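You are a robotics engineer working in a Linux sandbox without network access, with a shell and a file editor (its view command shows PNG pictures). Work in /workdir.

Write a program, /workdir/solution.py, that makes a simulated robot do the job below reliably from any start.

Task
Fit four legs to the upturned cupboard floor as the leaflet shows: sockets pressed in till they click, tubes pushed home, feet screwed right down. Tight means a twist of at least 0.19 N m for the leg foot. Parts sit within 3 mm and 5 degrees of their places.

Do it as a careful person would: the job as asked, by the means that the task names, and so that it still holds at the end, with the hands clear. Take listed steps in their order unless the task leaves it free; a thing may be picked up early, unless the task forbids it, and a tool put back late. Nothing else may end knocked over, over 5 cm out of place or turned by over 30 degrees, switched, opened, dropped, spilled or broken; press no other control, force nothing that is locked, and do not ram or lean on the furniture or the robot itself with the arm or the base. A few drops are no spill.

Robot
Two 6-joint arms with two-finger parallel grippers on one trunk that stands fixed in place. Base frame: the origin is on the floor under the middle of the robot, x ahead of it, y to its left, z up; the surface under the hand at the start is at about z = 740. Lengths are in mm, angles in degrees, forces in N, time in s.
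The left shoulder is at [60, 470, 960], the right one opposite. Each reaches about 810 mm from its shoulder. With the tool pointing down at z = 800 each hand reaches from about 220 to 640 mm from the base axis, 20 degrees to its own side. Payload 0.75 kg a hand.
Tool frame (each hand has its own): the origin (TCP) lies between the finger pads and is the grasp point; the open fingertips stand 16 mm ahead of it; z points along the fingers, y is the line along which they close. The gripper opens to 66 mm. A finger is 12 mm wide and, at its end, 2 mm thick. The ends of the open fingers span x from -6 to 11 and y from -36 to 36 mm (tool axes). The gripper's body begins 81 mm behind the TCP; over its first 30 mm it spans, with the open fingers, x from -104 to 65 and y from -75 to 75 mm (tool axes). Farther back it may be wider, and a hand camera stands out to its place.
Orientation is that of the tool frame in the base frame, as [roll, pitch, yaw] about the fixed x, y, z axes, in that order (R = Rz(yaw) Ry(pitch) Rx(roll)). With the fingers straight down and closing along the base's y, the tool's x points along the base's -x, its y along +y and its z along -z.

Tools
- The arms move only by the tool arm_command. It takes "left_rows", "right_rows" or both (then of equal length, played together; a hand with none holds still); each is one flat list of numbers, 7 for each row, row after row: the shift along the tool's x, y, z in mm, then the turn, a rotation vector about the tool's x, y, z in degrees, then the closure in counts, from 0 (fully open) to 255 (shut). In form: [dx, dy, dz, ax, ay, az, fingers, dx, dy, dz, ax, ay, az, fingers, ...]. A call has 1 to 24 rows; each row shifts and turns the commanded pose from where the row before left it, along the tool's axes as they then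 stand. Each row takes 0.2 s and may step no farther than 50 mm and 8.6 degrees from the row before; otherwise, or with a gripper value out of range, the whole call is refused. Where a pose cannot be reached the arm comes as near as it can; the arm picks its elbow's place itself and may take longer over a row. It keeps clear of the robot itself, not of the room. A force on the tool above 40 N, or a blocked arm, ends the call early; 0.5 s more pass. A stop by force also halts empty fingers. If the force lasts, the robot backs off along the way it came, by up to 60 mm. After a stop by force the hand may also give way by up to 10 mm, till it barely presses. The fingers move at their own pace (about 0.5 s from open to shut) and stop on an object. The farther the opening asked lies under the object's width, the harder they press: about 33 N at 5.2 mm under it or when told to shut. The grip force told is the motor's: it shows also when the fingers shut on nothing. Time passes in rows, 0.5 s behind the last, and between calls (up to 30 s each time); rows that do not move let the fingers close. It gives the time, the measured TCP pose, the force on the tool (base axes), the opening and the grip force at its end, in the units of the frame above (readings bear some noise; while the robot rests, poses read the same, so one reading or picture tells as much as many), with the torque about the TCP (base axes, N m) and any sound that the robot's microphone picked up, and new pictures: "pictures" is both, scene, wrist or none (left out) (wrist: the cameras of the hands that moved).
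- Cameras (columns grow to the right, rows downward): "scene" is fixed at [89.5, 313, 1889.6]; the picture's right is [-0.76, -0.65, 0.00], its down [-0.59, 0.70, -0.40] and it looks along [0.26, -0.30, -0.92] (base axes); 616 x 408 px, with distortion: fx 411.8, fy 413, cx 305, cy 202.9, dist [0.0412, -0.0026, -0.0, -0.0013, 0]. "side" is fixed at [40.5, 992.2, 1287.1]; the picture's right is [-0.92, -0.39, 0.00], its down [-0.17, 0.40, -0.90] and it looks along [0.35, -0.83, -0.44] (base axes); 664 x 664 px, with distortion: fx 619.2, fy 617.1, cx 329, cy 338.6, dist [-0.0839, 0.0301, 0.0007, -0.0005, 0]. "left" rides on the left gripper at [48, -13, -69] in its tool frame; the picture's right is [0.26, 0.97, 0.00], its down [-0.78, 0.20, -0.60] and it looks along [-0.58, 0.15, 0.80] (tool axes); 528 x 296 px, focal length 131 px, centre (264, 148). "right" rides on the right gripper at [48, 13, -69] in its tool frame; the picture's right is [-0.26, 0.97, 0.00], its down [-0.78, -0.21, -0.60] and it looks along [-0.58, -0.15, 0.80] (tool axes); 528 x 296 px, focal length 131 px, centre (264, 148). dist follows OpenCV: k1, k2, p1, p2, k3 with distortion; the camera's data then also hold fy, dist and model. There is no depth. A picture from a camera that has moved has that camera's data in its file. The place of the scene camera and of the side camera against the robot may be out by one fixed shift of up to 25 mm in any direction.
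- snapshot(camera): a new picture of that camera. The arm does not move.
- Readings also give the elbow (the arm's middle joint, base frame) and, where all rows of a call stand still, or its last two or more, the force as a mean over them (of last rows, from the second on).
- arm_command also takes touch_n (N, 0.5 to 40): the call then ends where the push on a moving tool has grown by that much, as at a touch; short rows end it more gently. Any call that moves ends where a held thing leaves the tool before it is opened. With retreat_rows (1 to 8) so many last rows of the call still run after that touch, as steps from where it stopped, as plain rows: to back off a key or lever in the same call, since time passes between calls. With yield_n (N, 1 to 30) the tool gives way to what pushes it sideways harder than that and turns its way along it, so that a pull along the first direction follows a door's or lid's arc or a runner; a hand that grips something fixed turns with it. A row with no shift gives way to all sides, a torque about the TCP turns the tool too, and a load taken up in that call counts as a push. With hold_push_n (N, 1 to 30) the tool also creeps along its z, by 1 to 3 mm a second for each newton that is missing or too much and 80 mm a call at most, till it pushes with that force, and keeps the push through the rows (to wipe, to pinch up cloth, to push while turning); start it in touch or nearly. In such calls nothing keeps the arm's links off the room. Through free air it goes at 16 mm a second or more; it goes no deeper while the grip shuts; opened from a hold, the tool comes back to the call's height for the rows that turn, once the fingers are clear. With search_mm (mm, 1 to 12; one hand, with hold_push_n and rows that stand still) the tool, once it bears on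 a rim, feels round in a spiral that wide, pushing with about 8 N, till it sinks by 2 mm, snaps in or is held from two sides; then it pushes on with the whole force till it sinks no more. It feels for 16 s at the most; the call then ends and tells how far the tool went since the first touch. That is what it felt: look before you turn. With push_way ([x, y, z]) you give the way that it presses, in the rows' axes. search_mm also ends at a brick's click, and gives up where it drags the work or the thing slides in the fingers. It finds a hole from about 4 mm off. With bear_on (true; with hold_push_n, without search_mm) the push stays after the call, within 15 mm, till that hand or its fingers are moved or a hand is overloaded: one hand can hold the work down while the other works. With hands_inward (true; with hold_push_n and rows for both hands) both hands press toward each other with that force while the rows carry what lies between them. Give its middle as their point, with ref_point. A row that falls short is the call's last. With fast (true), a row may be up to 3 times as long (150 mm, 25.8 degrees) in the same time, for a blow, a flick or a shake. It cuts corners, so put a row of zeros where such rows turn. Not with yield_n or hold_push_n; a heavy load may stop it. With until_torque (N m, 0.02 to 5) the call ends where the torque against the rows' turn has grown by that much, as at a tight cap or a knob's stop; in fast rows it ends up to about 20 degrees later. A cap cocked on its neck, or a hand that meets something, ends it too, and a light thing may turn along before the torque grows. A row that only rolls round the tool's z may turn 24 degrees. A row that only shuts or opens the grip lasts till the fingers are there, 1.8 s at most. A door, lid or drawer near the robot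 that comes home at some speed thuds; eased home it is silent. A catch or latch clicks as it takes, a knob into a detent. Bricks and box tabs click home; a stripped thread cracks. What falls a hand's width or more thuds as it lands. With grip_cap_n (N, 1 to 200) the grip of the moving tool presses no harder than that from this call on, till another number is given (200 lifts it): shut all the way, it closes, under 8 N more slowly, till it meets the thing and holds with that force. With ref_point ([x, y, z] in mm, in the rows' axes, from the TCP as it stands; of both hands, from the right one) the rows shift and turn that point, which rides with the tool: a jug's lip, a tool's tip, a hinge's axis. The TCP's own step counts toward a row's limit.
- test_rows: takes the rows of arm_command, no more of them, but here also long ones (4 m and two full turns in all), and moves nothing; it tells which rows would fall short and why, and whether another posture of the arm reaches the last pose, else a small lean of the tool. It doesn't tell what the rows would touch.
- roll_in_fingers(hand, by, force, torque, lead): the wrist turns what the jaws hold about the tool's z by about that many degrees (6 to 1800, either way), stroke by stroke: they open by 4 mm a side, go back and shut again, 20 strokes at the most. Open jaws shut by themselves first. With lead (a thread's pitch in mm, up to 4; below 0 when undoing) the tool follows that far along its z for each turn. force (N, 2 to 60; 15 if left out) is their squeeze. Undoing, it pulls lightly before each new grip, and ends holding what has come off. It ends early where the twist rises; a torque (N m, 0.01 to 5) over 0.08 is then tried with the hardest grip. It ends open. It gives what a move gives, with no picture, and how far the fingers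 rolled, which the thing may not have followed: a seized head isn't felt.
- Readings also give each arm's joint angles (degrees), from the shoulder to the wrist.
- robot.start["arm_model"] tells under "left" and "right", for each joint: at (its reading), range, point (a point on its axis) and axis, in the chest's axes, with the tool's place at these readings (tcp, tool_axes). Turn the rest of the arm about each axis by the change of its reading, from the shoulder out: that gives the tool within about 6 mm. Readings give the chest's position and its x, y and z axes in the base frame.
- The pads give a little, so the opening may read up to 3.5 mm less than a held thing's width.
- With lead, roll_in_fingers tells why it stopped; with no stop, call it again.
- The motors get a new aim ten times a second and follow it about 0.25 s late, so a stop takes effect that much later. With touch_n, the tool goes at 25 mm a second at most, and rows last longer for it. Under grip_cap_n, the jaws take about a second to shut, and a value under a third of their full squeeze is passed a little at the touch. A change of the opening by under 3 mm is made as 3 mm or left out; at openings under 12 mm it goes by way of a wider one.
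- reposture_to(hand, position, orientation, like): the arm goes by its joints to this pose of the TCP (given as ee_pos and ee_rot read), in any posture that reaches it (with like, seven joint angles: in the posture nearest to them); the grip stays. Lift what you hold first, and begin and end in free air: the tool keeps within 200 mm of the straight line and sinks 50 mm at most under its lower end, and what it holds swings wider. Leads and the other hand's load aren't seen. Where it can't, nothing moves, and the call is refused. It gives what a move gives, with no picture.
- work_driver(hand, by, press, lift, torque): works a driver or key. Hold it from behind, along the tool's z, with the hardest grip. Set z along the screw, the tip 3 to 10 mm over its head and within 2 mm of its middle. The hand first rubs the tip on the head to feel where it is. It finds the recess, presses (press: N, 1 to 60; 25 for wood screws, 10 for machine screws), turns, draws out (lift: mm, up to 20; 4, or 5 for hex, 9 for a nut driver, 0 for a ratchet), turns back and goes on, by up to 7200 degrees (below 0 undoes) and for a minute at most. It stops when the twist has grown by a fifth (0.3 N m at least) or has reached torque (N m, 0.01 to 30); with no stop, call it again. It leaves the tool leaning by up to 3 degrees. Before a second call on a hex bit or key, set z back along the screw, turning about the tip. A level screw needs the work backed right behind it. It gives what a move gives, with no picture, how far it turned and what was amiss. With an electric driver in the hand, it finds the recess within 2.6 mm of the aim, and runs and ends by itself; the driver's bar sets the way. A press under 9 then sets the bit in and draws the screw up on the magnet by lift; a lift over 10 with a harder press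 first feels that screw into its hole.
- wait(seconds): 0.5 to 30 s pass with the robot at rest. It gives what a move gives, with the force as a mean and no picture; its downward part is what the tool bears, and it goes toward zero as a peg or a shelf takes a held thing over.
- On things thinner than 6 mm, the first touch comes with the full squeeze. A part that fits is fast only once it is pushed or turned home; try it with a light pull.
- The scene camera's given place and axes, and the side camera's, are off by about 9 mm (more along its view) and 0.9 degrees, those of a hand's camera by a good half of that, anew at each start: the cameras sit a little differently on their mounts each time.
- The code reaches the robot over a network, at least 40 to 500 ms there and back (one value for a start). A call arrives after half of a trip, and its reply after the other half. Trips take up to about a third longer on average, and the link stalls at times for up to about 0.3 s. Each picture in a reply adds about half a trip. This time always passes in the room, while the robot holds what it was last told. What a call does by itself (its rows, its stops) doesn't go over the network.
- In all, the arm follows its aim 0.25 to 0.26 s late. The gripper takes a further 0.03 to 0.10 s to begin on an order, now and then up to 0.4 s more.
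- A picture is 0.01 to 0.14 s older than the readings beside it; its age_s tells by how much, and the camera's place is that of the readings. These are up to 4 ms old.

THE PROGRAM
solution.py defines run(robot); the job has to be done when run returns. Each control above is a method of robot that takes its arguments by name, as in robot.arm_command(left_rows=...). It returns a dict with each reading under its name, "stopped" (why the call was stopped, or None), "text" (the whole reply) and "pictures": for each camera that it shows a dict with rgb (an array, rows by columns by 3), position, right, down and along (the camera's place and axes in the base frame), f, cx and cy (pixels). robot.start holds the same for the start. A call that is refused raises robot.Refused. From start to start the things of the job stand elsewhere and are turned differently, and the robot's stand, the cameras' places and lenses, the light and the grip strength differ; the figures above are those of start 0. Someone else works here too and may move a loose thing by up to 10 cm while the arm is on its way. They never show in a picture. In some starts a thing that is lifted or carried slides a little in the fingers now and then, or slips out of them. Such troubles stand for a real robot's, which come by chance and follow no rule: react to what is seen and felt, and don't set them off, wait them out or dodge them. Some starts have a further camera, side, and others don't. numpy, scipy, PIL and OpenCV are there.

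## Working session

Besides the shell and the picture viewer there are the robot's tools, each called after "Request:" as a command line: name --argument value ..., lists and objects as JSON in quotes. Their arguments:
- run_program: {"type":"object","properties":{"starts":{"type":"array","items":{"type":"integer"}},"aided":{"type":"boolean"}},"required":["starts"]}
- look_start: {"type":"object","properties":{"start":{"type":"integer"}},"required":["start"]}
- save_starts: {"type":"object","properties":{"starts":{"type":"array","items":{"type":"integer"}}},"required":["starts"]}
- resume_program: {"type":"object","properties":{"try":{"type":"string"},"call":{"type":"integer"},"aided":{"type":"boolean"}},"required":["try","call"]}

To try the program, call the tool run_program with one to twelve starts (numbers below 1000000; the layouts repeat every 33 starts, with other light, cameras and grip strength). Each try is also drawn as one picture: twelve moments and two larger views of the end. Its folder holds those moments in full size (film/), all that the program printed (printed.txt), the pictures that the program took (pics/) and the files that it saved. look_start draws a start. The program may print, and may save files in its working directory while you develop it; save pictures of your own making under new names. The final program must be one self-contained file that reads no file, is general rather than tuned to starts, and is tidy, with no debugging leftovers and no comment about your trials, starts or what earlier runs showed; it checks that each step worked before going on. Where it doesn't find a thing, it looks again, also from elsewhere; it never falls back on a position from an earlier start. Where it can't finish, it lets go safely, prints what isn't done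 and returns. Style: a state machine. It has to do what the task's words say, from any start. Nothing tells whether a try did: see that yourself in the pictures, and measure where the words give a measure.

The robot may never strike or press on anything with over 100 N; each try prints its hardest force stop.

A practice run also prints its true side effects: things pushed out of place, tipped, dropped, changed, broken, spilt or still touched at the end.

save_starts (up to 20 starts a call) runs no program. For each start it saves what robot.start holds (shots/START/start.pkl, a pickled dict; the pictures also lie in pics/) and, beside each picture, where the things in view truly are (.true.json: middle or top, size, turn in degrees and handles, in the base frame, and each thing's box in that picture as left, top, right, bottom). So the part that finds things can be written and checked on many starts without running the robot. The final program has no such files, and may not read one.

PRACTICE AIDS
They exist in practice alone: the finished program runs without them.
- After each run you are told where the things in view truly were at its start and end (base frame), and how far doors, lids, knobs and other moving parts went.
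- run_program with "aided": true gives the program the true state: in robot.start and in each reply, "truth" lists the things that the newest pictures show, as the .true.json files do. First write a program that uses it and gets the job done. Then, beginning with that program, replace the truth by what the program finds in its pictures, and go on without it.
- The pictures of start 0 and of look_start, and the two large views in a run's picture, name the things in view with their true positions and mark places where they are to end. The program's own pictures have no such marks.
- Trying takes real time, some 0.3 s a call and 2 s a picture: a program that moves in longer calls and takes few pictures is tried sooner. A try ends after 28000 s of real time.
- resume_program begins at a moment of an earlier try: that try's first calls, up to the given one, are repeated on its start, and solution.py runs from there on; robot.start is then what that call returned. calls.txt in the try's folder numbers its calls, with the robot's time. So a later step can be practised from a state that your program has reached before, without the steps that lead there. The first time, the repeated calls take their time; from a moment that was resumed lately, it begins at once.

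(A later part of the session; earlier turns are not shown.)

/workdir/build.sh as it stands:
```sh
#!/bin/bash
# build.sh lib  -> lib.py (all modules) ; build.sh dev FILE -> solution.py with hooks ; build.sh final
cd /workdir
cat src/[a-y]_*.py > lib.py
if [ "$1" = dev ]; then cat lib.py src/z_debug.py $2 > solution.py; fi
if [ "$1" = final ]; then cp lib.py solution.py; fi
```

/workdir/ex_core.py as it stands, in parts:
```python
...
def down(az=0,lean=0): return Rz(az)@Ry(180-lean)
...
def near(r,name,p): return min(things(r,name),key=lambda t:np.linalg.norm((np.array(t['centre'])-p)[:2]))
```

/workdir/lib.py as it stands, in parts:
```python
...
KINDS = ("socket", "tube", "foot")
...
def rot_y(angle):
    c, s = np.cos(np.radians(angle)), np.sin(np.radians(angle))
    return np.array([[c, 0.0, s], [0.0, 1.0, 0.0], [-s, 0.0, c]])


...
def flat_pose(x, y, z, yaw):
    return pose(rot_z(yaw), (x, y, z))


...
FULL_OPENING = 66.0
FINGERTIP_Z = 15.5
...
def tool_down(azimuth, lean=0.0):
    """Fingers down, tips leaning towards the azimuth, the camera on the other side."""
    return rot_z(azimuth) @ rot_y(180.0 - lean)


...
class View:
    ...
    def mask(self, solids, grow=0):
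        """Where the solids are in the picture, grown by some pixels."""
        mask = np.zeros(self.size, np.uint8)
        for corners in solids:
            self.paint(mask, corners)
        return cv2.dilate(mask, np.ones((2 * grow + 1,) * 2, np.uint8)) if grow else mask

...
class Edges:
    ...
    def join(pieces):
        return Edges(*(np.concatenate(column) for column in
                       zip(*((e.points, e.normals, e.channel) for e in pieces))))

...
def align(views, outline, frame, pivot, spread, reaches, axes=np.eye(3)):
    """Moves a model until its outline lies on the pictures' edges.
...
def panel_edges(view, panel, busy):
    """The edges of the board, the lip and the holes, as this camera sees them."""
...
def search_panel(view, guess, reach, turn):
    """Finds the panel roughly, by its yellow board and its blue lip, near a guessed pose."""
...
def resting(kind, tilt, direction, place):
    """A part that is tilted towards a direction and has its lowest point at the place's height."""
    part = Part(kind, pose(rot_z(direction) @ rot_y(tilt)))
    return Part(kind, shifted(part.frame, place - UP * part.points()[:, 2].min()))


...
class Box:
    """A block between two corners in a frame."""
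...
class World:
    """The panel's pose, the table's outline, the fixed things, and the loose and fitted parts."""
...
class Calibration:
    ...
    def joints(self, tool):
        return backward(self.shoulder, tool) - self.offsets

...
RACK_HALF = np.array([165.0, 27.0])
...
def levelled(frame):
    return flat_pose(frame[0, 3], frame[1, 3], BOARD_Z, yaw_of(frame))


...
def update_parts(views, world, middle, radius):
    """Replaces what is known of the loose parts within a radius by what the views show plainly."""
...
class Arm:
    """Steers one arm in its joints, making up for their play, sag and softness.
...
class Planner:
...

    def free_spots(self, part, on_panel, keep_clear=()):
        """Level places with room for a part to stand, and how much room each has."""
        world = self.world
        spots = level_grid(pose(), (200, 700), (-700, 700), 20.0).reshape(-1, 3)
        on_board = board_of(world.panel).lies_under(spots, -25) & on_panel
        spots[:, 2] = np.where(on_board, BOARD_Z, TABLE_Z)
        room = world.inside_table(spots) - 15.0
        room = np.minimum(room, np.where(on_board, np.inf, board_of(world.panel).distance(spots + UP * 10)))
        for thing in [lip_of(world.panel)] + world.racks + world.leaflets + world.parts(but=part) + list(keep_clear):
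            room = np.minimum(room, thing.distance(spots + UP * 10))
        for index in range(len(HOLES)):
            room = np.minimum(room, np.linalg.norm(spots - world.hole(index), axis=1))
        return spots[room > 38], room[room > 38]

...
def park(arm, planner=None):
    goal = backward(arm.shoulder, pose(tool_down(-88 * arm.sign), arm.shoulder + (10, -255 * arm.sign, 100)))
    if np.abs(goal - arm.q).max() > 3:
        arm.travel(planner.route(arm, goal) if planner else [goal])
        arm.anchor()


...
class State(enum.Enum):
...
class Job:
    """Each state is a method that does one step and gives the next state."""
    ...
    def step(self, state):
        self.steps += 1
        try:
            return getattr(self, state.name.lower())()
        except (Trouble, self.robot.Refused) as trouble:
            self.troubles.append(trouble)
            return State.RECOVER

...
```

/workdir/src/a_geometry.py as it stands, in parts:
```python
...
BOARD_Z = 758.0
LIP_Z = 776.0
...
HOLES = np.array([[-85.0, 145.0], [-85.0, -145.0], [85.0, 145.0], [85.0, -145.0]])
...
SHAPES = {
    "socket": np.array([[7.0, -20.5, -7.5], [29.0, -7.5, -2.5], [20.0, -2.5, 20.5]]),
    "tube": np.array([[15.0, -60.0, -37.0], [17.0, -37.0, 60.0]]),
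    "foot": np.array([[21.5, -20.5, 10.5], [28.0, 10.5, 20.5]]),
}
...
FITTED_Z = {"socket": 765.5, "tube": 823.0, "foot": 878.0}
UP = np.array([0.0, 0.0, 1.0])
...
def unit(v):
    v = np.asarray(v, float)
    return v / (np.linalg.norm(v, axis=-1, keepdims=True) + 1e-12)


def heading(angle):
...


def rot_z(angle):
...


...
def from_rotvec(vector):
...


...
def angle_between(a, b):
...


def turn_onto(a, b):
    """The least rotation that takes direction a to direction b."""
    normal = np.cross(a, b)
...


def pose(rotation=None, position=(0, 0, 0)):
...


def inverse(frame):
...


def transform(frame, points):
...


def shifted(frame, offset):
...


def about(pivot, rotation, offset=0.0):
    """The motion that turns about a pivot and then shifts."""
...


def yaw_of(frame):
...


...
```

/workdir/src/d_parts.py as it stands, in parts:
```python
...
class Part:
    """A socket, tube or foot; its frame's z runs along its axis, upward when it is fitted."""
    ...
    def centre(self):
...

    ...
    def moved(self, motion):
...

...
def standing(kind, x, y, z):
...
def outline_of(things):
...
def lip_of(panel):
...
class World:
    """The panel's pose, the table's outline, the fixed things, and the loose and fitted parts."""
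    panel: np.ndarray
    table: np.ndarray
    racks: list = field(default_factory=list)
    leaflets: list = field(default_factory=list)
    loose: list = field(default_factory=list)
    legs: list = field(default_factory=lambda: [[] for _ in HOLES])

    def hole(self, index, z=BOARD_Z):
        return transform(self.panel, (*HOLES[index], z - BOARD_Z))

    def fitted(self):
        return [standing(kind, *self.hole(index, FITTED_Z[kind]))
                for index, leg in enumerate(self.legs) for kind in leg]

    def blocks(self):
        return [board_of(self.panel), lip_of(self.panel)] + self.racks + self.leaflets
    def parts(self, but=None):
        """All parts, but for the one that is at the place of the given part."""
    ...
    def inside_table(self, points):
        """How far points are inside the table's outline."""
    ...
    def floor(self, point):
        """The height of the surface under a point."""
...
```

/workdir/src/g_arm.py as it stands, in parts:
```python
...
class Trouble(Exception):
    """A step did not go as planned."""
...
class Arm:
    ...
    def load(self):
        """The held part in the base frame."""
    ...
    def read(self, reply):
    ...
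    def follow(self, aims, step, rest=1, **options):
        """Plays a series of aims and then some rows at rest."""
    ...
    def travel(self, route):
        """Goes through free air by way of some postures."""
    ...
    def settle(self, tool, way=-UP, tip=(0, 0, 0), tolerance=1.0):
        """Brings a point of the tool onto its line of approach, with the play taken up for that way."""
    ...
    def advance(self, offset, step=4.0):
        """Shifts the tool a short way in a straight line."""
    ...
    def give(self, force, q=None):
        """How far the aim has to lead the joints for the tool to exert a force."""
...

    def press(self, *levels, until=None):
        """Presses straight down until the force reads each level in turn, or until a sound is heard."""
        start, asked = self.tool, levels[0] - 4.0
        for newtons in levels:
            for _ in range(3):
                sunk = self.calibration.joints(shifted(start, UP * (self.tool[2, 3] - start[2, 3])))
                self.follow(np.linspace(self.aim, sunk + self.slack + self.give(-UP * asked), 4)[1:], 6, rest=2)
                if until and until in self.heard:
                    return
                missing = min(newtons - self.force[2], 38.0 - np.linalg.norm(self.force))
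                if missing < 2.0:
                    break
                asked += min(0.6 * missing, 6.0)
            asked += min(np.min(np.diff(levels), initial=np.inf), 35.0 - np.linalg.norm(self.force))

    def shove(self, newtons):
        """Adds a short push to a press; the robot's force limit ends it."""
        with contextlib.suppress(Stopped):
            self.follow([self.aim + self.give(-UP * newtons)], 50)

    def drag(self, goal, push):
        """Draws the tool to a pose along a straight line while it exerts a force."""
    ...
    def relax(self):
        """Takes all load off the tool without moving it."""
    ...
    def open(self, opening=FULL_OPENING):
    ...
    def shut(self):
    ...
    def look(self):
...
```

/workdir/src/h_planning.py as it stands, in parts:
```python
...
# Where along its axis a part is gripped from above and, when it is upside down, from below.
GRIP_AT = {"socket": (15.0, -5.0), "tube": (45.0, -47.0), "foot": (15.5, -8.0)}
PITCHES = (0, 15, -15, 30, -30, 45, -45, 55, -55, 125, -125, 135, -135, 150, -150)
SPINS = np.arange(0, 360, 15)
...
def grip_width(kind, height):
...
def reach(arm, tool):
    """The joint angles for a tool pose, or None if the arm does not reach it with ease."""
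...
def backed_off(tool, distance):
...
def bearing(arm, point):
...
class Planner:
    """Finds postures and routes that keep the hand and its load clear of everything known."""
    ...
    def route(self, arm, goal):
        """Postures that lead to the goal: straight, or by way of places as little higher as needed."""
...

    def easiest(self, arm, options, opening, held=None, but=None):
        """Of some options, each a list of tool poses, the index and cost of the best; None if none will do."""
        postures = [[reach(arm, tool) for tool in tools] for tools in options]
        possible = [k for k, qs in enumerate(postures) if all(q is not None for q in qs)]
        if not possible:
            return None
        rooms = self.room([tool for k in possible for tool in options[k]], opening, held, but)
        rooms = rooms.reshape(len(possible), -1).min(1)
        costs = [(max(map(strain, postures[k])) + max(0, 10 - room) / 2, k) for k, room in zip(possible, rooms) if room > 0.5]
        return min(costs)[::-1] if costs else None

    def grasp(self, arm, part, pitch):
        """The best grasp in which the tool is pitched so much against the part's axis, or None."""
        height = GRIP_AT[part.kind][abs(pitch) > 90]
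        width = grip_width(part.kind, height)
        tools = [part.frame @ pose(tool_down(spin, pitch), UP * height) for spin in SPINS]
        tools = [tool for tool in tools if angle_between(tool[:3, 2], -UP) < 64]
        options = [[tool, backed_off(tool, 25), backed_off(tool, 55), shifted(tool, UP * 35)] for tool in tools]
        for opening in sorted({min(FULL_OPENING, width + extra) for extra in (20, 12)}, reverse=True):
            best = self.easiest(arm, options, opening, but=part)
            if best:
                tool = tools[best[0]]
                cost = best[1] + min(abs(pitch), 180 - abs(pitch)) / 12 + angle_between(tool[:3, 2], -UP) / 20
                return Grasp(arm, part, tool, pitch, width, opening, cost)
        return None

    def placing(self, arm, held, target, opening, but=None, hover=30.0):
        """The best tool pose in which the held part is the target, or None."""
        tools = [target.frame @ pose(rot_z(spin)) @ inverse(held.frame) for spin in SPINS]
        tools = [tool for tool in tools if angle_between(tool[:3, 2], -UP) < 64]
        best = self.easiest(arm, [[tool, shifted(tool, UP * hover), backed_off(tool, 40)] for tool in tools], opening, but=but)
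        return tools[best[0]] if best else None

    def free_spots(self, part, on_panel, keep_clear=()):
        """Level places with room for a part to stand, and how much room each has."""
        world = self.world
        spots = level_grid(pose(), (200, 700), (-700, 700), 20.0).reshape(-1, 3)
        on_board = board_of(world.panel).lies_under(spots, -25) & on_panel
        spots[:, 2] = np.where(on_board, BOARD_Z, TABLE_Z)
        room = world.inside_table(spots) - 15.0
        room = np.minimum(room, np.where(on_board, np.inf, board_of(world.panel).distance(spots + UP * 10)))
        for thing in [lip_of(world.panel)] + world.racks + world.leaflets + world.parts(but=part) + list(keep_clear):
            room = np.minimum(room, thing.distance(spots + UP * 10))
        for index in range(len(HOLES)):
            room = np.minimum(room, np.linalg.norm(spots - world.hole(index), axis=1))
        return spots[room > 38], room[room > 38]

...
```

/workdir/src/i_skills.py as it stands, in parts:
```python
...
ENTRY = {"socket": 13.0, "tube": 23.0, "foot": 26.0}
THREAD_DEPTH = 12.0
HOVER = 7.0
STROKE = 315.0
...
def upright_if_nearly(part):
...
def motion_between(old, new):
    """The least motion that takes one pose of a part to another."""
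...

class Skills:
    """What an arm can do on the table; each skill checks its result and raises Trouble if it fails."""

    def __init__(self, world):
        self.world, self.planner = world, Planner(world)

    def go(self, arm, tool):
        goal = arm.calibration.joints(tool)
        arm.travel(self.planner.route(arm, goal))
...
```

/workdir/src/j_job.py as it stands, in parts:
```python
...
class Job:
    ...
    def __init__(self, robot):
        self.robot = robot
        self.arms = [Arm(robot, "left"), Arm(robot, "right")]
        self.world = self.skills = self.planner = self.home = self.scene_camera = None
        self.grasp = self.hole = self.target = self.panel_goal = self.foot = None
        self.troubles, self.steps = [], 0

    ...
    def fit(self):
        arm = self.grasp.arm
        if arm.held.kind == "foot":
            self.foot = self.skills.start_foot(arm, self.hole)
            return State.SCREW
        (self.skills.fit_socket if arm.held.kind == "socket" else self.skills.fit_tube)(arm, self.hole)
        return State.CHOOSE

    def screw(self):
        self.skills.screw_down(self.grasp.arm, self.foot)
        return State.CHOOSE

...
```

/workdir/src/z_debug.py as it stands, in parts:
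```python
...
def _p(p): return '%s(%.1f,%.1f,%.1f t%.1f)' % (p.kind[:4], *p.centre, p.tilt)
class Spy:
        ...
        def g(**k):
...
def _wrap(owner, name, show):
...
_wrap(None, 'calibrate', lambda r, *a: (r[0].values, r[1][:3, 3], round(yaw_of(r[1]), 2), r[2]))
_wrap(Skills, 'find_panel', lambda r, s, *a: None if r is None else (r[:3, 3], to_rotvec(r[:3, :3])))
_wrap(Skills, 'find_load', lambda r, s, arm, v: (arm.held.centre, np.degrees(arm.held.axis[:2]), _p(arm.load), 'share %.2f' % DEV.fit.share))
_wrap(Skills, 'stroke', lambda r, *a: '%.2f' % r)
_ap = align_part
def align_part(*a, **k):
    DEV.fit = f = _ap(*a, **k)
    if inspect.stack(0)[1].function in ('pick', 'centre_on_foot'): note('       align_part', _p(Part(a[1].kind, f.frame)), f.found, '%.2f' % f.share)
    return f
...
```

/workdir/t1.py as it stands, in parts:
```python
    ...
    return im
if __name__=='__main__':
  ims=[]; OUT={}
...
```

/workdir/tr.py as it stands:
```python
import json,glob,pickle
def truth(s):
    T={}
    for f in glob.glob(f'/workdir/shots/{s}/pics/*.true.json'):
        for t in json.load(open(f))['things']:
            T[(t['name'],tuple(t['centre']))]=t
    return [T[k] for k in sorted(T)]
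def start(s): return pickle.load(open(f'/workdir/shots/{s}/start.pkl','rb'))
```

```bash
cd /workdir && python3 - <<'EOF'
p='src/g_arm.py'; s=open(p).read()
a=s.index('    def press'); b=s.index('    def shove')
s=s[:a]+'''    def press(self, *levels, until=None):
        """Presses straight down until the force reads each level in turn, or until a sound is heard."""
        start, lead = self.tool, self.give(-UP)
        for newtons in np.repeat(levels, 3):
            missing = min(newtons - self.force[2], 38.0 - np.linalg.norm(self.force))
            if missing > 2.0 and not (until and until in self.heard):
                exerted = lead @ (self.aim - self.q - self.slack) / (lead @ lead)
                sunk = self.calibration.joints(shifted(start, UP * (self.tool[2, 3] - start[2, 3])))
                goal = sunk + self.slack + lead * (exerted + 0.9 * missing)
                self.follow(np.linspace(self.aim, goal, 4)[1:], 6, rest=2)

'''+s[b:]
open(p,'w').write(s)

p='src/h_planning.py'; s=open(p).read()
s=s.replace('"socket": (15.0, -5.0)','"socket": (17.5, -5.0)')
a=s.index('    def easiest'); b=s.index('    def grasp(')
s=s[:a]+'''    def easiest(self, arm, options, opening, held=None, but=None, extras=None):
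        """Of some options, each a list of tool poses, the index and cost of the best; None if none will do."""
        postures = [[reach(arm, tool) for tool in tools] for tools in options]
        possible = [k for k, qs in enumerate(postures) if all(q is not None for q in qs)]
        if not possible:
            return None
        rooms = self.room([tool for k in possible for tool in options[k]], opening, held, but)
        rooms = rooms.reshape(len(possible), -1).min(1)
        costs = [(max(map(strain, postures[k])) + max(0, 10 - room) / 2 + (extras[k] if extras else 0), k)
                 for k, room in zip(possible, rooms) if room > 0.5]
        return min(costs)[::-1] if costs else None

'''+s[b:]
a=s.index('    def placing'); b=s.index('    def free_spots')
s=s[:a]+'''    def placing(self, arm, held, target, opening, but=None, hover=30.0, outlook=None):
        """The best tool pose in which the held part is the target, with the camera towards the outlook, or None."""
        tools = [target.frame @ pose(rot_z(spin)) @ inverse(held.frame) for spin in SPINS]
        tools = [tool for tool in tools if angle_between(tool[:3, 2], -UP) < 64]
        options = [[tool, shifted(tool, UP * hover), backed_off(tool, 40)] for tool in tools]
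        extras = [0 if outlook is None else max(0, angle_between(tool[:3, 0], outlook) - 40) / 15 for tool in tools]
        best = self.easiest(arm, options, opening, but=but, extras=extras)
        return tools[best[0]] if best else None

'''+s[b:]
open(p,'w').write(s)

p='src/d_parts.py'; s=open(p).read()
s=s.replace('''    legs: list = field(default_factory=lambda: [[] for _ in HOLES])
''','''    legs: list = field(default_factory=lambda: [[] for _ in HOLES])
    tight: set = field(default_factory=set)
''')
s=s.replace('''    def fitted(self):''','''    def corner_way(self, index):
        """The direction from a hole to its corner of the panel."""
        return self.panel[:3, :3] @ unit((*np.sign(HOLES[index]), 0.0))

    def fitted(self):''')
open(p,'w').write(s)
EOF
cat > /tmp/new_skills.py <<'EOF'
class Skills:
    """What an arm can do on the table; each skill checks its result and raises Trouble if it fails."""

    def __init__(self, world):
        self.world, self.planner = world, Planner(world)

    def go(self, arm, tool):
        arm.travel(self.planner.route(arm, arm.calibration.joints(tool)))

    # --- looking -----------------------------------------------------------------------------

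    def look_at(self, arm, point, distance=200.0, aside=0.0):
        """A view of a point from above, or None if the arm has no place for it."""
        for lean in (0, 15, 30, 45):
            rotation = from_rotvec(heading(bearing(arm, point)) * aside) @ tool_down(bearing(arm, point), lean)
            tool = backed_off(pose(rotation, point), distance)
            if self.planner.easiest(arm, [[tool]], arm.opening, arm.held):
                self.go(arm, tool)
                return arm.look()
        return None

    def sweep(self, arm):
        """Views of all the table that is nearer to this arm than to the other."""
        views = []
        for ring, radius in enumerate((300, 470, 640)):
            for angle in np.arange(-80, 60, np.degrees(230 / radius))[::(-1) ** ring]:
                point = np.array([*(arm.shoulder + radius * heading(angle * arm.sign))[:2], LIP_Z])
                if self.world.inside_table(point) > -10 and point[1] * arm.sign > -40:
                    views.append(self.look_at(arm, point))
        return [view for view in views if view]

    def look_around(self, arm, point):
        """Looks at a place from two sides and notes the loose parts there."""
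        point = np.array([*point[:2], LIP_Z])
        views = [view for view in (self.look_at(arm, point, 190.0, aside) for aside in (15, -15)) if view]
        if views:
            self.see_panel(views[-1], point)
            update_parts(views, self.world, point, 160.0)

    def see_panel(self, view, near, load=None):
        """The panel as this view shows it, truest at the place near; the world takes it over."""
        things = self.world.parts() + ([load] if load else [])
        busy = view.blocked | view.mask(outline_of(things), grow=3)
        pivot = np.array([*near[:2], BOARD_Z])
        fit = None
        for offsets in ([(0, 0)], itertools.product((-24, 0, 24), repeat=2)):
            fits = [align([view], lambda v, frame: panel_edges(v, frame, busy), shifted(self.world.panel, (*offset, 0)),
                          pivot, (0.4, 0.4, 2, 8, 8, 2), (7, 5, 3, 2, 2)) for offset in offsets]
            fit = max(fits, key=lambda f: f.found * f.share)
            if fit.share > 0.65:
                break
        if fit.found < 25 or fit.share < 0.55 or np.linalg.eigvalsh(fit.information[3:5, 3:5])[0] < 1.0:
            return None
        self.world.panel = levelled(fit.frame)
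        return fit.frame

    def locate_panel(self, arm):
        """Looks for the panel from above, also where it has been moved."""
        world, believed = self.world, self.world.panel
        for aside, towards_arm in ((0, 0), (15, 80), (-15, 160)):
            point = transform(believed, (-30, towards_arm * arm.sign, 0))
            view = self.look_at(arm, point, 230.0, aside)
            for guess in (believed, search_panel(view, believed, 160, 18)) if view else ():
                world.panel = guess
                if self.see_panel(view, point, arm.held and arm.load) is not None:
                    return
        world.panel = believed
        raise Trouble("the panel is not in sight")

    def see_load(self, arm, view):
        """Measures how the held part sits between the fingers."""
        tool = arm.tool
        others = outline_of(self.world.parts() + [lip_of(self.world.panel)])
        fit = None
        for slides in ([0], [-5, 5, 10, 16]):
            fits = [align_part([view], Part(arm.held.kind, shifted(arm.load.frame, -UP * slide)), others,
                               (0.7, 5, 0.7, 4, 0.7, 4), (6, 4, 3, 2, 2), tool[:3, :3]) for slide in slides]
            fit = max(fits + ([fit] if fit else []), key=lambda f: f.share)
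            if fit.share > 0.75:
                break
        if fit.share > 0.45:
            arm.held = Part(arm.held.kind, inverse(tool) @ fit.frame)

    # --- picking and placing -----------------------------------------------------------------

    def pick(self, grasp):
        """Picks a part up; False if it is not as it was thought to be, which the world then knows."""
        arm, world = grasp.arm, self.world
        arm.open(grasp.opening)
        self.go(arm, backed_off(grasp.tool, 55))
        update_parts([arm.look()], world, grasp.part.centre, 70.0)
        part = min(world.loose, key=lambda p: np.linalg.norm(p.centre - grasp.part.centre), default=None)
        if (part is None or part.kind != grasp.part.kind or np.linalg.norm(part.centre - grasp.part.centre) > 12
                or angle_between(upright_if_nearly(part).axis, grasp.part.axis) > 12):
            self.look_around(arm, grasp.part.centre)
            return False
        tool = motion_between(grasp.part, upright_if_nearly(part)) @ grasp.tool
        way, short = tool[:3, 2], 26.0 if abs(grasp.pitch) > 20 else 23.0
        if self.planner.room([tool, backed_off(tool, short)], grasp.opening, but=part).min() < -1.5:
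            return False
        arm.settle(backed_off(tool, short + 4), way, tolerance=2.5)
        fit = align_part([arm.look()], part, outline_of(world.parts(but=part) + [lip_of(world.panel)]),
                         (2, 2, 2, 4, 4, 2), (5, 3, 2, 2), floor=world.floor(part.centre))
        if fit.share < 0.45:
            arm.advance(-30 * way, 12)
            self.look_around(arm, part.centre)
            return False
        seen = Part(part.kind, fit.frame)
        tool[:3, 3] = transform(seen.frame, UP * GRIP_AT[part.kind][abs(grasp.pitch) > 90])
        arm.settle(backed_off(tool, short + 2), way, tolerance=1.3)
        arm.advance(way * ((tool[:3, 3] - arm.tool[:3, 3]) @ way), 6)
        if np.linalg.norm(arm.tool[:3, 3] - tool[:3, 3]) > 5.0:
            raise Trouble(f"the fingers did not get down around the {part.kind}")
        arm.shut()
        if not -4.5 < arm.opening - grasp.width < 2.5:
            raise Trouble(f"the fingers did not close on the {part.kind} as they should")
        held = seen.moved(inverse(arm.tool))
        centred = about(held.centre, turn_onto(held.axis, held.axis * (1, 0, 1)), (0, -held.centre[1], 0))
        arm.held = held.moved(centred)
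        world.loose.remove(part)
        arm.advance(UP * 30, 8)
        return True

    def carry(self, arm, target, hover, outlook=None):
        """Takes the held part to a place above the target."""
        tool = self.planner.placing(arm, arm.held, target, arm.opening + 10, hover=hover, outlook=outlook)
        if tool is None:
            raise Trouble(f"no posture for placing the {target.kind}")
        self.go(arm, shifted(tool, UP * hover))

    def bring(self, arm, target, gap, tolerance):
        """Brings the held part exactly to a gap above the target."""
        goal = Part(target.kind, shifted(target.frame, UP * gap))
        tip = transform(arm.held.frame, UP * SHAPES[target.kind][0, 1])
        arm.settle(motion_between(arm.load, goal) @ arm.tool, tip=tip, tolerance=tolerance)

    def let_go(self, arm, opening, rise=45.0):
        arm.relax()
        arm.open(opening)
        arm.advance(-rise * arm.tool[:3, 2], 10)

    def set_down(self, arm, target, opening):
        self.carry(arm, target, 28.0)
        self.see_load(arm, arm.look())
        self.bring(arm, target, 10.0, 3.0)
        for _ in range(4):
            before = arm.load.centre[2]
            way = max(before - target.centre[2], 0.0) + 4.5
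            arm.advance(-UP * way, 3)
            if arm.load.centre[2] > before - way + 2.5:
                break
        self.world.loose.append(arm.load)
        self.let_go(arm, opening)

    # --- fitting -----------------------------------------------------------------------------

    def aim_at_seat(self, arm, hole, gap, nudge, tolerance):
        """Looks and brings the held part over its seat; gives the part as it is to be fitted."""
        kind, view = arm.held.kind, arm.look()
        self.see_load(arm, view)
        panel = self.see_panel(view, self.world.hole(hole), arm.load)
        if panel is None:
            raise Trouble("the panel is not where it was")
        seat = standing(kind, *transform(panel, (*HOLES[hole], FITTED_Z[kind] - BOARD_Z)))
        self.bring(arm, Part(kind, shifted(seat.frame, nudge)), ENTRY[kind] + gap, tolerance)
        return seat

    def insert(self, arm, hole):
        """Lowers the held part into its seat and gives the part as it is to be fitted."""
        kind = arm.held.kind
        above = standing(kind, *self.world.hole(hole, FITTED_Z[kind] + ENTRY[kind]))
        self.carry(arm, above, 24.0, self.world.corner_way(hole))
        self.aim_at_seat(arm, hole, HOVER + 1, 0.0, 3.0)
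        for nudge in [0.0, 0.0] + [1.8 * heading(angle) for angle in range(0, 360, 72)]:
            seat = self.aim_at_seat(arm, hole, HOVER, nudge, 0.9)
            entry = seat.centre[2] + ENTRY[kind]
            arm.advance(UP * (entry - 8.0 - arm.load.centre[2]), 3)
            if arm.load.centre[2] < entry - 3.5:
                return seat
            arm.advance(UP * (HOVER + 11), 6)
        raise Trouble(f"the {kind} does not find its seat")

    def fit_socket(self, arm, hole):
        self.insert(arm, hole)
        arm.heard = ""
        arm.press(14, 22, 29, 36, until="snap")
        for extra in (12, 24):
            if "snap" not in arm.heard:
                arm.press(20, 34, until="snap")
                arm.shove(extra)
        if "snap" not in arm.heard:
            raise Trouble("the socket did not click")
        self.world.legs[hole].append("socket")
        self.let_go(arm, 58)

    def fit_tube(self, arm, hole):
        seat = self.insert(arm, hole)
        arm.advance(UP * (seat.centre[2] - 1.0 - arm.load.centre[2]), 4)
        arm.press(15, 28)
        if arm.load.centre[2] > seat.centre[2] + 2.0:
            raise Trouble("the tube does not go home")
        self.world.legs[hole].append("tube")
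        self.let_go(arm, 54)

    def start_foot(self, arm, hole):
        seat = self.insert(arm, hole)
        arm.advance(UP * (seat.centre[2] + THREAD_DEPTH - 1.0 - arm.load.centre[2]), 4)
        arm.press(10)
        if arm.load.centre[2] > seat.centre[2] + THREAD_DEPTH + 3.0:
            raise Trouble("the foot does not sit on the thread")
        self.world.legs[hole].append("foot")
        self.let_go(arm, FULL_OPENING, 30)

    # --- screwing ----------------------------------------------------------------------------

    def see_foot(self, arm, hole):
        """Looks at the foot of a leg; gives it and how high it is above its place."""
        world, view = self.world, arm.look()
        panel = self.see_panel(view, world.hole(hole))
        place = transform(world.panel if panel is None else panel, (*HOLES[hole], FITTED_Z["foot"] - BOARD_Z))
        others = [part for part in world.parts() if np.linalg.norm(part.centre - place) > 70]
        fits = [align_part([view], standing("foot", *(place + UP * height)), outline_of(others + [lip_of(world.panel)]),
                           (0.5, 0.5, 0.5, 4, 4, 4), (6, 4, 3, 2, 2)) for height in (0, THREAD_DEPTH / 2, THREAD_DEPTH)]
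        fit = max(fits, key=lambda f: f.share)
        if fit.share < 0.45:
            raise Trouble("the foot is not on its tube")
        return Part("foot", fit.frame), fit.frame[2, 3] - place[2]

    def centre_on_foot(self, arm, hole):
        """Puts the open fingers around a foot on its tube, on its axis and rolled back for a stroke."""
        grip = self.world.hole(hole, FITTED_Z["foot"] + THREAD_DEPTH + GRIP_AT["foot"][0])
        tool = pose(tool_down(bearing(arm, grip)) @ rot_z(-STROKE / 2), grip)
        arm.open()
        self.go(arm, backed_off(tool, 36))
        arm.settle(backed_off(tool, 30), tolerance=2.5)
        foot, height = self.see_foot(arm, hole)
        tool[:3, 3] = transform(foot.frame, UP * GRIP_AT["foot"][0])
        arm.settle(backed_off(tool, 27), tolerance=0.8)
        arm.advance(UP * (tool[2, 3] - arm.tool[2, 3]), 5)
        if np.linalg.norm(arm.tool[:3, 3] - tool[:3, 3]) > 4.0:
            raise Trouble("the fingers did not get down around the foot")
        return height

    def stroke(self, arm, forces, angle):
        """Turns the foot once under a push and lets go again; gives how far it went down."""
        arm.shut()
        if not -4.5 < arm.opening - grip_width("foot", GRIP_AT["foot"][0]) < 2.5:
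            raise Trouble("the fingers did not close on the foot as they should")
        arm.press(*forces)
        before = arm.tool[2, 3]
        arm.roll(angle)
        descent = before - arm.tool[2, 3]
        arm.relax()
        arm.open()
        return descent

    def screw_down(self, arm, hole):
        self.centre_on_foot(arm, hole)
        for _ in range(12):
            descent = self.stroke(arm, [18], STROKE)
            arm.roll(-STROKE)
            if descent < 0.8:
                break
        self.stroke(arm, [22, 36], 120)
        arm.advance(UP * 30, 10)
        self.see_foot(arm, hole)
        self.world.tight.add(hole)

    # --- sliding the panel -------------------------------------------------------------------

    def slide_panel(self, arm, goal):
        """Presses the fingertips on the middle of the panel and draws it to the goal."""
        world = self.world
        self.locate_panel(arm)
        before, middle = world.panel, transform(world.panel, (0, -12, 0))
        motion = goal @ inverse(before)
        tools = [pose(tool_down(bearing(arm, middle), lean) @ rot_z(roll), middle + UP * (FINGERTIP_Z + 8))
                 for lean in (0, 10, 20, 30) for roll in (0, 180)]
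        tools = [tool for tool in tools if reach(arm, motion @ tool) is not None]
        best = self.planner.easiest(arm, [[tool, shifted(tool, UP * 30)] for tool in tools], FULL_OPENING,
                                    extras=[angle_between(tool[:3, 2], -UP) / 10 for tool in tools])
        if best is None:
            raise Trouble("no posture for sliding the panel")
        arm.open()
        self.go(arm, shifted(tools[best[0]], UP * 30))
        arm.settle(tools[best[0]], tolerance=3.0)
        arm.advance(UP * (BOARD_Z + FINGERTIP_Z - 4 - arm.tool[2, 3]), 3)
        arm.press(20)
        arm.drag(motion @ arm.tool, -UP * 18 + unit(goal[:3, 3] - before[:3, 3]) * 12)
        world.panel = goal
        arm.relax()
        arm.advance(UP * 40, 10)
        self.locate_panel(arm)
        if np.linalg.norm((world.panel - goal)[:3, 3]) > 0.7 * np.linalg.norm((before - goal)[:3, 3]) + 3:
            raise Trouble("the panel does not slide")
EOF
python3 - <<'EOF'
p='/workdir/src/i_skills.py'; s=open(p).read()
s=s[:s.index('class Skills:')]+open('/tmp/new_skills.py').read(); open(p,'w').write(s)
p='/workdir/src/z_debug.py'; s=open(p).read()
s=s.replace("'find_panel', lambda r, s","'see_panel', lambda r, s").replace("'find_load'","'see_load'").replace("('pick', 'centre_on_foot')","('pick',)")
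s=s.replace("_ap = align_part","_wrap(Skills, 'see_foot', lambda r, *a: (_p(r[0]), round(r[1], 1)))\n_ap = align_part")
open(p,'w').write(s)
p='/workdir/src/j_job.py'; s=open(p).read()
s=s.replace('''            self.foot = self.skills.start_foot(arm, self.hole)''','''            self.skills.start_foot(arm, self.hole)''').replace("screw_down(self.grasp.arm, self.foot)","screw_down(self.grasp.arm, self.hole)").replace(" = self.foot = None"," = None")
open(p,'w').write(s)
EOF
```

```text
(no output)
```

```bash
cd /workdir && ./build.sh lib && python3 - <<'EOF'
from tr import *
from t1 import *
WS=pickle.load(open('ws24.pkl','rb'))
for st,W in WS.items():
    P=W.panel
    print(st,P[:2,3],(W.table[[0,2],:2]-P[:2,3]).ravel(),[(r.frame[:2,3]-P[:2,3]).round() for r in W.racks+W.leaflets],[round(yaw_of(r.frame)) for r in W.leaflets])
print(truth(9)[0]); import os; print(sorted(map(int,os.listdir('shots'))))
EOF
```

```text
3 [460.  70.] [-158. -654.  504.  638.] [array([  9., 270.]), array([   9., -303.]), array([230.,  40.])] [-3]
4 [460.  70.] [-182. -658.  500.  638.] [array([  9., 270.]), array([   6., -291.]), array([200.,  80.])] [-3]
8 [460. -30.] [-182. -650.  508.  598.] [array([  9., 270.]), array([  12., -297.]), array([250.,  10.])] [-6]
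9 [510.  20.] [-182. -654.  504.  638.] [array([  9., 270.]), array([  12., -294.]), array([220.,   0.])] [0]
12 [460.  20.] [-184. -654.  504.  642.] [array([  9., 270.]), array([   9., -294.]), array([260., -50.])] [-3]
15 [410. 170.] [-182. -654.  492.  630.] [array([  9., 270.]), array([  12., -294.]), array([250.,  60.])] [3]
{'name': 'cupboard floor panel', 'centre': [510.0, 9.0, 758.0], 'size': [422.0, 260.0, 36.0], 'yaw': -90.0, 'tilt': 0, 'foot_top_z': [740.0, 776.0], 'box': [138, 74, 317, 178]}
[0, 1, 2, 3, 4, 5, 6, 7, 8, 9, 10, 11, 12, 13, 14, 15, 16, 17, 18, 19, 20, 21, 22, 23, 24, 25, 26, 27, 28, 29, 30, 31, 32]
```

```bash
cd /workdir && cat > sim.py <<'EOF'
"""Planner dry run: the skills teleport things, but plan all routes and postures."""
from tr import *
from t1 import *
import lib, sys, multiprocessing as mp
class Fake:
    class Refused(Exception): pass
    def __init__(s, st): s.start = start(st)
def travel(self, route): self.q = np.array(route[-1]); self.aim = self.q.copy()
Arm.travel = travel; Arm.anchor = lambda s: None
def _open(s, o=66.): s.held = None; s.opening = o; s.closure = 0
Arm.open = _open
def put(arm, tool): arm.q = arm.calibration.joints(tool)
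class Dry(Skills):
    log = []
    def pick(s, g):
        a = g.arm; a.open(g.opening); s.go(a, backed_off(g.tool, 55))
        part = min(s.world.loose, key=lambda p: np.linalg.norm(p.centre - g.part.centre)); s.world.loose.remove(part)
        a.held = g.held; a.opening = g.width; a.closure = 255; put(a, shifted(g.tool, UP * 30)); s.log.append('%s%s%s' % (a.side[0].upper(), part.kind[0], '(%d)' % g.pitch if g.pitch else '')); return True
    def set_down(s, a, target, opening):
        s.carry(a, target, 28.); put(a, backed_off(shifted(a.tool, -UP * 28), 45)); s.world.loose.append(target); a.open(opening); s.log[-1] += '>(%d,%d%s)' % (*target.centre[:2], ' t%d' % target.tilt if target.tilt > 1 else '')
    def _fit(s, a, hole):
        k = a.held.kind; s.carry(a, standing(k, *s.world.hole(hole, FITTED_Z[k] + ENTRY[k])), 24., s.world.corner_way(hole))
        ang = angle_between(a.tool[:3, 0], s.world.corner_way(hole))
        put(a, shifted(a.tool, UP * (45 - 24 - ENTRY[k] + (4 if k == 'foot' else 0)))); a.open(); s.world.legs[hole].append(k); s.log[-1] += '%d' % hole + ('!%d' % ang if ang > 70 else '')
    fit_socket = fit_tube = start_foot = _fit
    def screw_down(s, a, hole):
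        grip = s.world.hole(hole, FITTED_Z['foot'] + 12 + 15.5); tool = pose(tool_down(bearing(a, grip)) @ rot_z(-STROKE / 2), grip)
        if reach(a, backed_off(tool, 36)) is None: s.log[-1] += 'NOREACH'
        s.go(a, backed_off(tool, 36)); s.world.tight.add(hole)
    def locate_panel(s, a): s.look_at(a, s.world.panel[:3, 3], 230.)
    def slide_panel(s, a, goal):
        tool = s.planner.sliding(a, goal); a.open(); s.go(a, shifted(tool, UP * 30)); put(a, shifted(goal @ inverse(s.world.panel) @ tool, UP * 40))
        s.world.panel = goal; s.log.append('slide%s%s' % (a.side[0].upper(), (goal - s.home)[:2, 3].round().astype(int).tolist()))
    def look_at(s, arm, point, distance=200., aside=0.):
        arm.look = lambda: None; return super().look_at(arm, point, distance, aside)
def world_of(st, rng, front=-183):
    T = truth(st); c = [t for t in T if 'panel' in t['name']][0]['centre']; P = flat_pose(c[0], c[1] + 11, 758, 0)
    W = World(P, transform(P, [(front, -654, -18), (500, -654, -18), (500, 638, -18), (front, 638, -18)]))
    W.racks = [Box(shifted(P, (9, y, -2)), (*-RACK_HALF, -16), (*RACK_HALF, 0)) for y in (270, -295)]
    W.leaflets = [Box(pose(rot_y(36), P[:3, 3] + (rng.uniform(200, 250), 0, -18)), (0, -210, 0), (10, 210, 328))]
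    for t in T:
        k = t['name'].split()[-1]
        if k in KINDS and all(np.hypot(*(p.centre - t['centre'])[:2]) > 10 for p in W.loose):
            W.loose.append(resting(k, 30, rng.uniform(0, 360), np.array([*t['centre'][:2], 740.])) if t['tilt'] > 10 else standing(k, *t['centre'][:2], np.mean(t['foot_top_z'])))
    return W
def one(st, change=None):
    rng = np.random.default_rng(st); job = Job(Fake(st)); W = job.world = world_of(st, rng); job.home = W.panel; job.skills = Dry(W); job.skills.log = []; job.skills.home = W.panel; job.planner = job.skills.planner
    if change: change(W, rng)
    for a in job.arms: park(a)
    state = State.CHOOSE; t0 = time.time(); n = len(W.loose)
    while state not in (State.DONE, State.RECOVER) and job.steps < 150: state = job.step(state)
    return '%2d %s n%d %.0fs %s %s' % (st, W.panel[:2, 3].astype(int), n, time.time() - t0, ' '.join(job.skills.log), 'OK' if len(W.tight) == 4 and state is State.DONE else 'FAIL %s' % job.troubles)
if __name__ == '__main__':
    with mp.Pool(2) as p:
        for r in p.imap(one, [int(a) for a in sys.argv[1:]] or range(33)): print(r, flush=True)
EOF
python3 - <<'EOF'
p='/workdir/src/i_skills.py'; s=open(p).read()
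a=s.index("        before, middle = world.panel, transform"); b=s.index("        arm.advance(UP * (BOARD_Z + FINGERTIP_Z - 4")
s=s[:a]+'''        before, tool = world.panel, self.planner.sliding(arm, goal)
        arm.open()
        self.go(arm, shifted(tool, UP * 30))
        arm.settle(tool, tolerance=3.0)
'''+s[b:]
s=s.replace("arm.drag(motion @ arm.tool,","arm.drag(goal @ inverse(before) @ arm.tool,")
open(p,'w').write(s)
p='/workdir/src/h_planning.py'; s=open(p).read()
s=s.replace('''    def free_spots(''','''    def sliding(self, arm, goal):
        """A tool pose just over the middle of the panel, from which the arm can draw the panel to the goal."""
        middle = transform(self.world.panel, (0, -12, FINGERTIP_Z + 8))
        tools = [pose(tool_down(bearing(arm, middle), lean) @ rot_z(roll), middle)
                 for lean in (0, 10, 20, 30) for roll in (0, -30, 30, -60, 60)]
        tools = [tool for tool in tools if reach(arm, goal @ inverse(self.world.panel) @ tool) is not None]
        best = self.easiest(arm, [[tool, shifted(tool, UP * 30)] for tool in tools], FULL_OPENING,
                            extras=[angle_between(tool[:3, 2], -UP) / 10 for tool in tools])
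        if best is None:
            raise Trouble("no posture for sliding the panel")
        return tools[best[0]]

    def free_spots(''')
open(p,'w').write(s)
EOF
./build.sh lib; export OMP_NUM_THREADS=1; time python3 sim.py
```

```text
 0 [460  70] n12 4s Ls2 Ls0 Ls>(360,0) Rs1 slideL[-95, 0] Ls(45)>(380,-60) Rs3 Rt3 Rt1 Rt>(360,0) Lt0 Rt(30)>(380,60) Lt2 Lf2 Rf3 Lf0 Rf1 slideL[0, 0] OK
 1 [460  70] n12 4s Ls2 Ls0 Ls>(360,0) Rs1 slideL[-95, 0] Ls(30)>(380,-60) Rs3 Rt3 Rt1 Rt>(360,0) Lt0 Rt(45)>(400,80) Lt2 Rf3 Lf2 Lf0 Rf(15)>(560,-360) Rf1 slideL[0, 0] OK
 2 [460  70] n12 4s Ls2 Ls0 Ls>(360,0) Rs1 slideL[-95, 0] Ls>(380,0) Rs3 Rt1 Rt3 Rt>(360,0) Lt0 Rt(30)>(380,60) Lt2 Lf2 Rf3 Rf1 Lf(30)>(580,460) Lf0 slideL[0, 0] OK
 3 [460  70] n12 4s Ls2 Ls0 Ls>(360,0) Rs1 slideL[-95, 0] Ls(30)>(380,-60) Rs3 Rt1 Rt3 Rt>(360,0) Lt0 Rt(45)>(400,80) Lt2 Lf2 Rf1 Lf0 Rf(30)>(560,-360) Rf3 slideL[0, 0] OK
 4 [460  70] n12 4s Ls0 Ls2 Ls(-30)>(360,-20) Rs1 slideL[-95, 0] Ls(15)>(380,-20) Rs3 Rt3 Rt1 Rt>(360,0) Lt0 Rt(30)>(380,60) Lt2 Rf3 Lf2 Rf1 Lf0 slideL[0, 0] OK
 5 [510  70] n12 47s Ls0 Ls>(440,600) Ls>(440,600) Ls>(440,600) Ls>(440,600) Ls>(440,600) Ls>(440,600) Ls>(440,600) Ls>(440,600) Ls>(440,600) Ls>(440,600) Ls>(440,600) Ls>(440,600) Ls>(440,600) Ls>(440,600) Ls>(440,600) Ls>(440,600) Ls>(440,600) Ls>(440,600) Ls>(440,600) Ls>(440,600) Ls>(440,600) Ls>(440,600) Ls>(440,600) Ls>(440,600) Ls>(440,600) Ls>(440,600) Ls>(440,600) Ls>(440,600) Ls>(440,600) Ls>(440,600) Ls>(440,600) Ls>(440,600) Ls>(440,600) Ls>(440,600) Ls>(440,600) Ls>(440,600) Ls>(440,600) Ls>(440,600) Ls>(440,600) Ls>(440,600) Ls>(440,600) Ls>(440,600) Ls>(440,600) Ls>(440,600) Ls>(440,600) Ls>(440,600) Ls>(440,600) Ls>(440,600) Ls>(440,600) FAIL []
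 6 [460  70] n12 4s Ls0 Ls2 Ls>(360,0) Rs1 slideL[-95, 0] Ls>(380,0) Rs3 Rt3 Rt1 Rt>(360,0) Lt0 Rt(15)>(380,40) Lt2 Rf3 Lf2 Lf0 Rf1 slideL[0, 0] OK
 7 [460  70] n12 4s Ls2 Ls0 Ls>(360,0) Rs1 slideL[-95, 0] Ls>(380,0) Rs3 Rt3 Rt1 Rt(15)>(380,40) Lt2 Rt(30)>(380,60) Lt0 Lf2 Rf3 Lf0 Rf1 slideL[0, 0] OK
 8 [460 -30] n12 7s Ls0 Ls(30)>(380,-60) Rs1 Ls>(380,0) Rs3 Rt>(460,-500) Rt>(380,-580) slideR[-60, 0] Ls(30)>(560,360) Ls2 Rt3 Rt1 Rt>(380,0) Lt0 Rt(15)>(380,20) Lt2 Rf1 Lf0 Rf(30)>(580,-460) Rf3 Lf(30)>(560,360) Lf2 slideR[0, 0] OK
 9 [510  20] n12 4s Ls0 Ls(-30)>(420,-40) Rs1 slideL[-100, 0] Ls2 Ls(30)>(420,-60) Rs3 Rt1 Rt3 Rt(15)>(400,40) Lt0 Rt(45)>(420,80) Lt2 Lf0 Lf2 Rf3 Rf1 slideL[0, 0] OK
10 [360 170] n12 42s Ls2 Ls0 Ls1 slideL[-100, 20] Ls(30)>(460,680) Ls3 Rt1 Lt(30)>(400,160) Lt2 slideL[-100, 0] Rt(15)>(360,40) Lt0 slideL[-145, 5] Rt(30)>(340,80) Lt3 Lf2 Lf3 slideL[-100, 0] Rf1 Rf>(540,-280) Rf>(540,-280) Rf>(540,-280) Rf>(540,-280) Rf>(540,-280) Rf>(540,-280) Rf>(540,-280) Rf>(540,-280) Rf>(540,-280) Rf>(540,-280) Rf>(540,-280) Rf>(540,-280) Rf>(540,-280) Rf>(540,-280) Rf>(540,-280) Rf>(540,-280) Rf>(540,-280) Rf>(540,-280) Rf>(540,-280) Rf>(540,-280) Rf>(540,-280) Rf>(540,-280) Rf>(540,-280) Rf>(540,-280) Rf>(540,-280) Rf>(540,-280) Rf>(540,-280) Rf>(540,-280) Rf>(540,-280) Rf>(540,-280) Rf>(540,-280) FAIL []
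11 [460  20] n12 3s Ls0 Ls2 Ls>(380,0) Rs1 slideL[-50, 0] Ls(-15)>(380,-20) Rs3 Rt3 Rt1 Rt>(380,0) Lt0 Rt(30)>(380,60) Lt2 Lf2 Rf3 Rf1 Lf0 slideL[0, 0] OK
12 [460  20] n12 4s Ls0 Ls2 Ls(15)>(380,-20) Rs1 slideL[-50, 0] Ls(15)>(380,-20) Rs3 Rt1 Rt3 Rt>(380,0) Lt0 Rt(30)>(380,60) Lt2 Rf3 Lf0 Lf2 Rf1 slideL[0, 0] OK
13 [365  70] n12 4s Ls2 Ls0 Ls>(360,0) Rs1 slideL[-95, 0] Ls>(380,0) Rs3 Rt1 Rt3 Rt>(360,0) Lt0 Rt(30)>(380,60) Lt2 Rf3 Lf2 Rf1 FAIL [Trouble('no foot can be reached')]
14 [460  70] n12 4s Ls2 Ls0 Ls(-30)>(360,-20) Rs1 slideL[-95, 0] Ls(15)>(380,-20) Rs3 Rt3 Rt1 Rt>(360,0) Lt0 Rt(30)>(380,60) Lt2 Rf3 Lf2 Rf1 Lf0 slideL[0, 0] OK
15 [320 180] n12 46s Ls0 Ls2 Ls1 slideL[-90, 10] Ls3 Rt1 Rt(-15)>(320,40) Lt3 Rt(15)>(320,40) Lt2 slideL[-55, 0] Rt(30)>(360,80) Lt0 Lf2 Lf0 Rf1 slideL[-90, 10] Rf(30)>(520,-260) Rf>(520,-260) Rf>(520,-260) Rf>(520,-260) Rf>(520,-260) Rf>(520,-260) Rf>(520,-260) Rf>(520,-260) Rf>(520,-260) Rf>(520,-260) Rf>(520,-260) Rf>(520,-260) Rf>(520,-260) Rf>(520,-260) Rf>(520,-260) Rf>(520,-260) Rf>(520,-260) Rf>(520,-260) Rf>(520,-260) Rf>(520,-260) Rf>(520,-260) Rf>(520,-260) Rf>(520,-260) Rf>(520,-260) Rf>(520,-260) Rf>(520,-260) Rf>(520,-260) Rf>(520,-260) Rf>(520,-260) Rf>(520,-260) Rf>(520,-260) Rf>(520,-260) Rf>(520,-260) FAIL []
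16 [460  20] n12 4s Ls0 Ls2 Ls(-30)>(380,-40) Rs1 slideL[-50, 0] Ls(15)>(380,-20) Rs3 Rt3 Rt1 Rt>(380,0) Lt0 Rt>(380,0) Lt2 Lf2 Rf3 Lf0 Rf(30)>(560,-400) Rf1 slideL[0, 0] OK
17 [460  70] n12 4s Ls0 Ls2 Ls>(360,0) Rs1 slideL[-95, 0] Ls(15)>(380,-20) Rs3 Rt3 Rt1 Rt>(360,0) Lt0 Rt(45)>(400,80) Lt2 Lf2 Rf3 Rf1 Lf0 slideL[0, 0] OK
18 [410  20] n12 4s Ls0 Ls2 Ls>(340,0) Rs1 Ls(15)>(320,-20) Rs3 Rt1 Rt3 Rt>(340,0) Lt0 Rt(15)>(340,20) Lt2 Lf2 Rf1 Lf0 Rf3 OK
19 [460 120] n12 5s Ls0 Ls2 Ls(-30)>(420,-40) Rs1 slideL[-100, -20] Ls(15)>(380,-20) Rs3 Rt1 Rt>(360,0) Lt0 Rt>(360,0) Lt2 slideL[-140, -10] Rt(45)>(540,-300) Rt3 Lf2 Rf3 slideL[-100, 0] Lf0 Rf1 slideL[0, 0] OK
20 [410  70] n12 4s Ls2 Ls0 Ls>(320,0) Rs1 slideL[-45, 0] Ls(-15)>(380,-20) Rs3 Rt3 Rt1 Rt(-15)>(340,40) Lt0 Rt(15)>(340,40) Lt2 Lf2 Rf3 Rf1 Lf0 slideL[0, 0] OK
21 [460  70] n12 6s Ls2 Ls0 Ls>(360,0) Rs1 Rt>(420,-440) slideL[-95, 0] Ls>(380,0) Rs3 Rt3 Rt1 Rt>(360,0) Lt0 Rt(30)>(380,60) Lt2 Rf3 Lf2 Lf0 Rf1 slideL[0, 0] OK
22 [460  70] n12 6s Ls2 Ls0 Ls>(360,0) Rs1 Rt>(400,-460) slideL[-95, 0] Ls>(380,0) Rs3 Rt3 Rt1 Rt>(360,0) Lt0 Rt(30)>(380,60) Lt2 Lf2 Rf3 Rf1 Lf0 slideL[0, 0] OK
23 [460  70] n12 6s Ls2 Ls0 Ls>(380,0) Rs1 Rt>(400,-400) slideL[-95, 0] Ls>(380,0) Rs3 Rt3 Rt1 Rt>(360,0) Lt0 Rt>(360,0) Lt2 Lf2 Lf0 Rf3 Rf(45)>(560,-360) Rf1 slideL[0, 0] OK
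24 [400 -30] n12 2s Ls0 Ls>(380,0) Rs1 Ls>(380,0) Rs3 Rt>(500,-580) slideR[-60, 0] FAIL [Trouble('no socket can be reached')]
25 [410  20] n12 3s Ls0 Ls2 Ls>(340,0) Rs1 Ls(15)>(320,-20) Rs3!90 Rt1 Rt3 Rt>(340,0) Lt0 Rt(45)>(380,60) Lt2 Rf3 Rf1 Lf2 Lf0 OK
26 [410 170] n12 5s Ls2 Ls0 Ls1 Rt>(420,-380) slideL[-170, 15] Ls(30)>(560,320) Ls3 Rt(-45)>(400,120) Lt3 Lt(45)>(440,160) Lt2 slideL[-100, 0] Rt1 Rt(30)>(400,60) Lt0 Rf1 Lf2 Lf0 FAIL [Trouble('the panel cannot be brought within reach')]
27 [460  70] n12 5s Ls2 Ls0 Ls>(360,0) Rs1 Rt>(400,-480) slideL[-95, 0] Ls(55)>(380,-60) Rs3 Rt3 Rt1 Rt>(360,0) Lt0 Rt(30)>(380,60) Lt2 Rf3 Lf2 Lf(15)>(580,480) Lf0 Rf(30)>(560,-360) Rf1 slideL[0, 0] OK
28 [410  20] n12 3s Ls0 Ls2 Ls>(340,0) Rs1 Ls>(340,0) Rs3!119 Rt3 Rt1 Rt>(340,0) Lt0 Rt(30)>(380,60) Lt2 Rf3 Lf2 Rf1 Lf0 OK
29 [460 -30] n12 5s Ls0 Ls(-30)>(380,-60) Rs1 Ls>(380,0) Rs3 Rt>(480,-440) slideR[-60, 0] Ls(30)>(560,420) Ls2 Rt3 Rt1 Rt>(380,0) Lt0 Rt(15)>(380,20) Lt2 Lf2 Rf3 Lf0 Rf(30)>(580,-460) Rf1 slideR[0, 0] OK
30 [510  70] n12 60s Ls0 Ls>(440,440) Ls>(440,440) Ls>(440,440) Ls>(440,440) Ls>(440,440) Ls>(440,440) Ls>(440,440) Ls>(440,440) Ls>(440,440) Ls>(440,440) Ls>(440,440) Ls>(440,440) Ls>(440,440) Ls>(440,440) Ls>(440,440) Ls>(440,440) Ls>(440,440) Ls>(440,440) Ls>(440,440) Ls>(440,440) Ls>(440,440) Ls>(440,440) Ls>(440,440) Ls>(440,440) Ls>(440,440) Ls>(440,440) Ls>(440,440) Ls>(440,440) Ls>(440,440) Ls>(440,440) Ls>(440,440) Ls>(440,440) Ls>(440,440) Ls>(440,440) Ls>(440,440) Ls>(440,440) Ls>(440,440) Ls>(440,440) Ls>(440,440) Ls>(440,440) Ls>(440,440) Ls>(440,440) Ls>(440,440) Ls>(440,440) Ls>(440,440) Ls>(440,440) Ls>(440,440) Ls>(440,440) Ls>(440,440) FAIL []
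31 [460  20] n12 4s Ls0 Ls2 Ls>(380,0) Rs1 Rt>(400,-480) slideL[-50, 0] Ls(30)>(420,-60) Rs3 Rt3 Rt1 Rt>(380,0) Lt0 Rt>(380,0) Lt2 Rf3 Lf2 Lf0 Rf1 slideL[0, 0] OK
32 [460  70] n12 4s Ls2 Ls0 Ls(-30)>(360,-20) Rs1 Rt>(400,-440) slideL[-95, 0] Ls(15)>(380,-20) Rs3 Rt3 Rt1 Rt>(360,0) Lt0 Rt(30)>(380,60) Lt2 Lf2 Rf3 Rf1 Lf0 slideL[0, 0] OK
real	3m4.616s
user	5m12.904s
sys	0m0.794s
```

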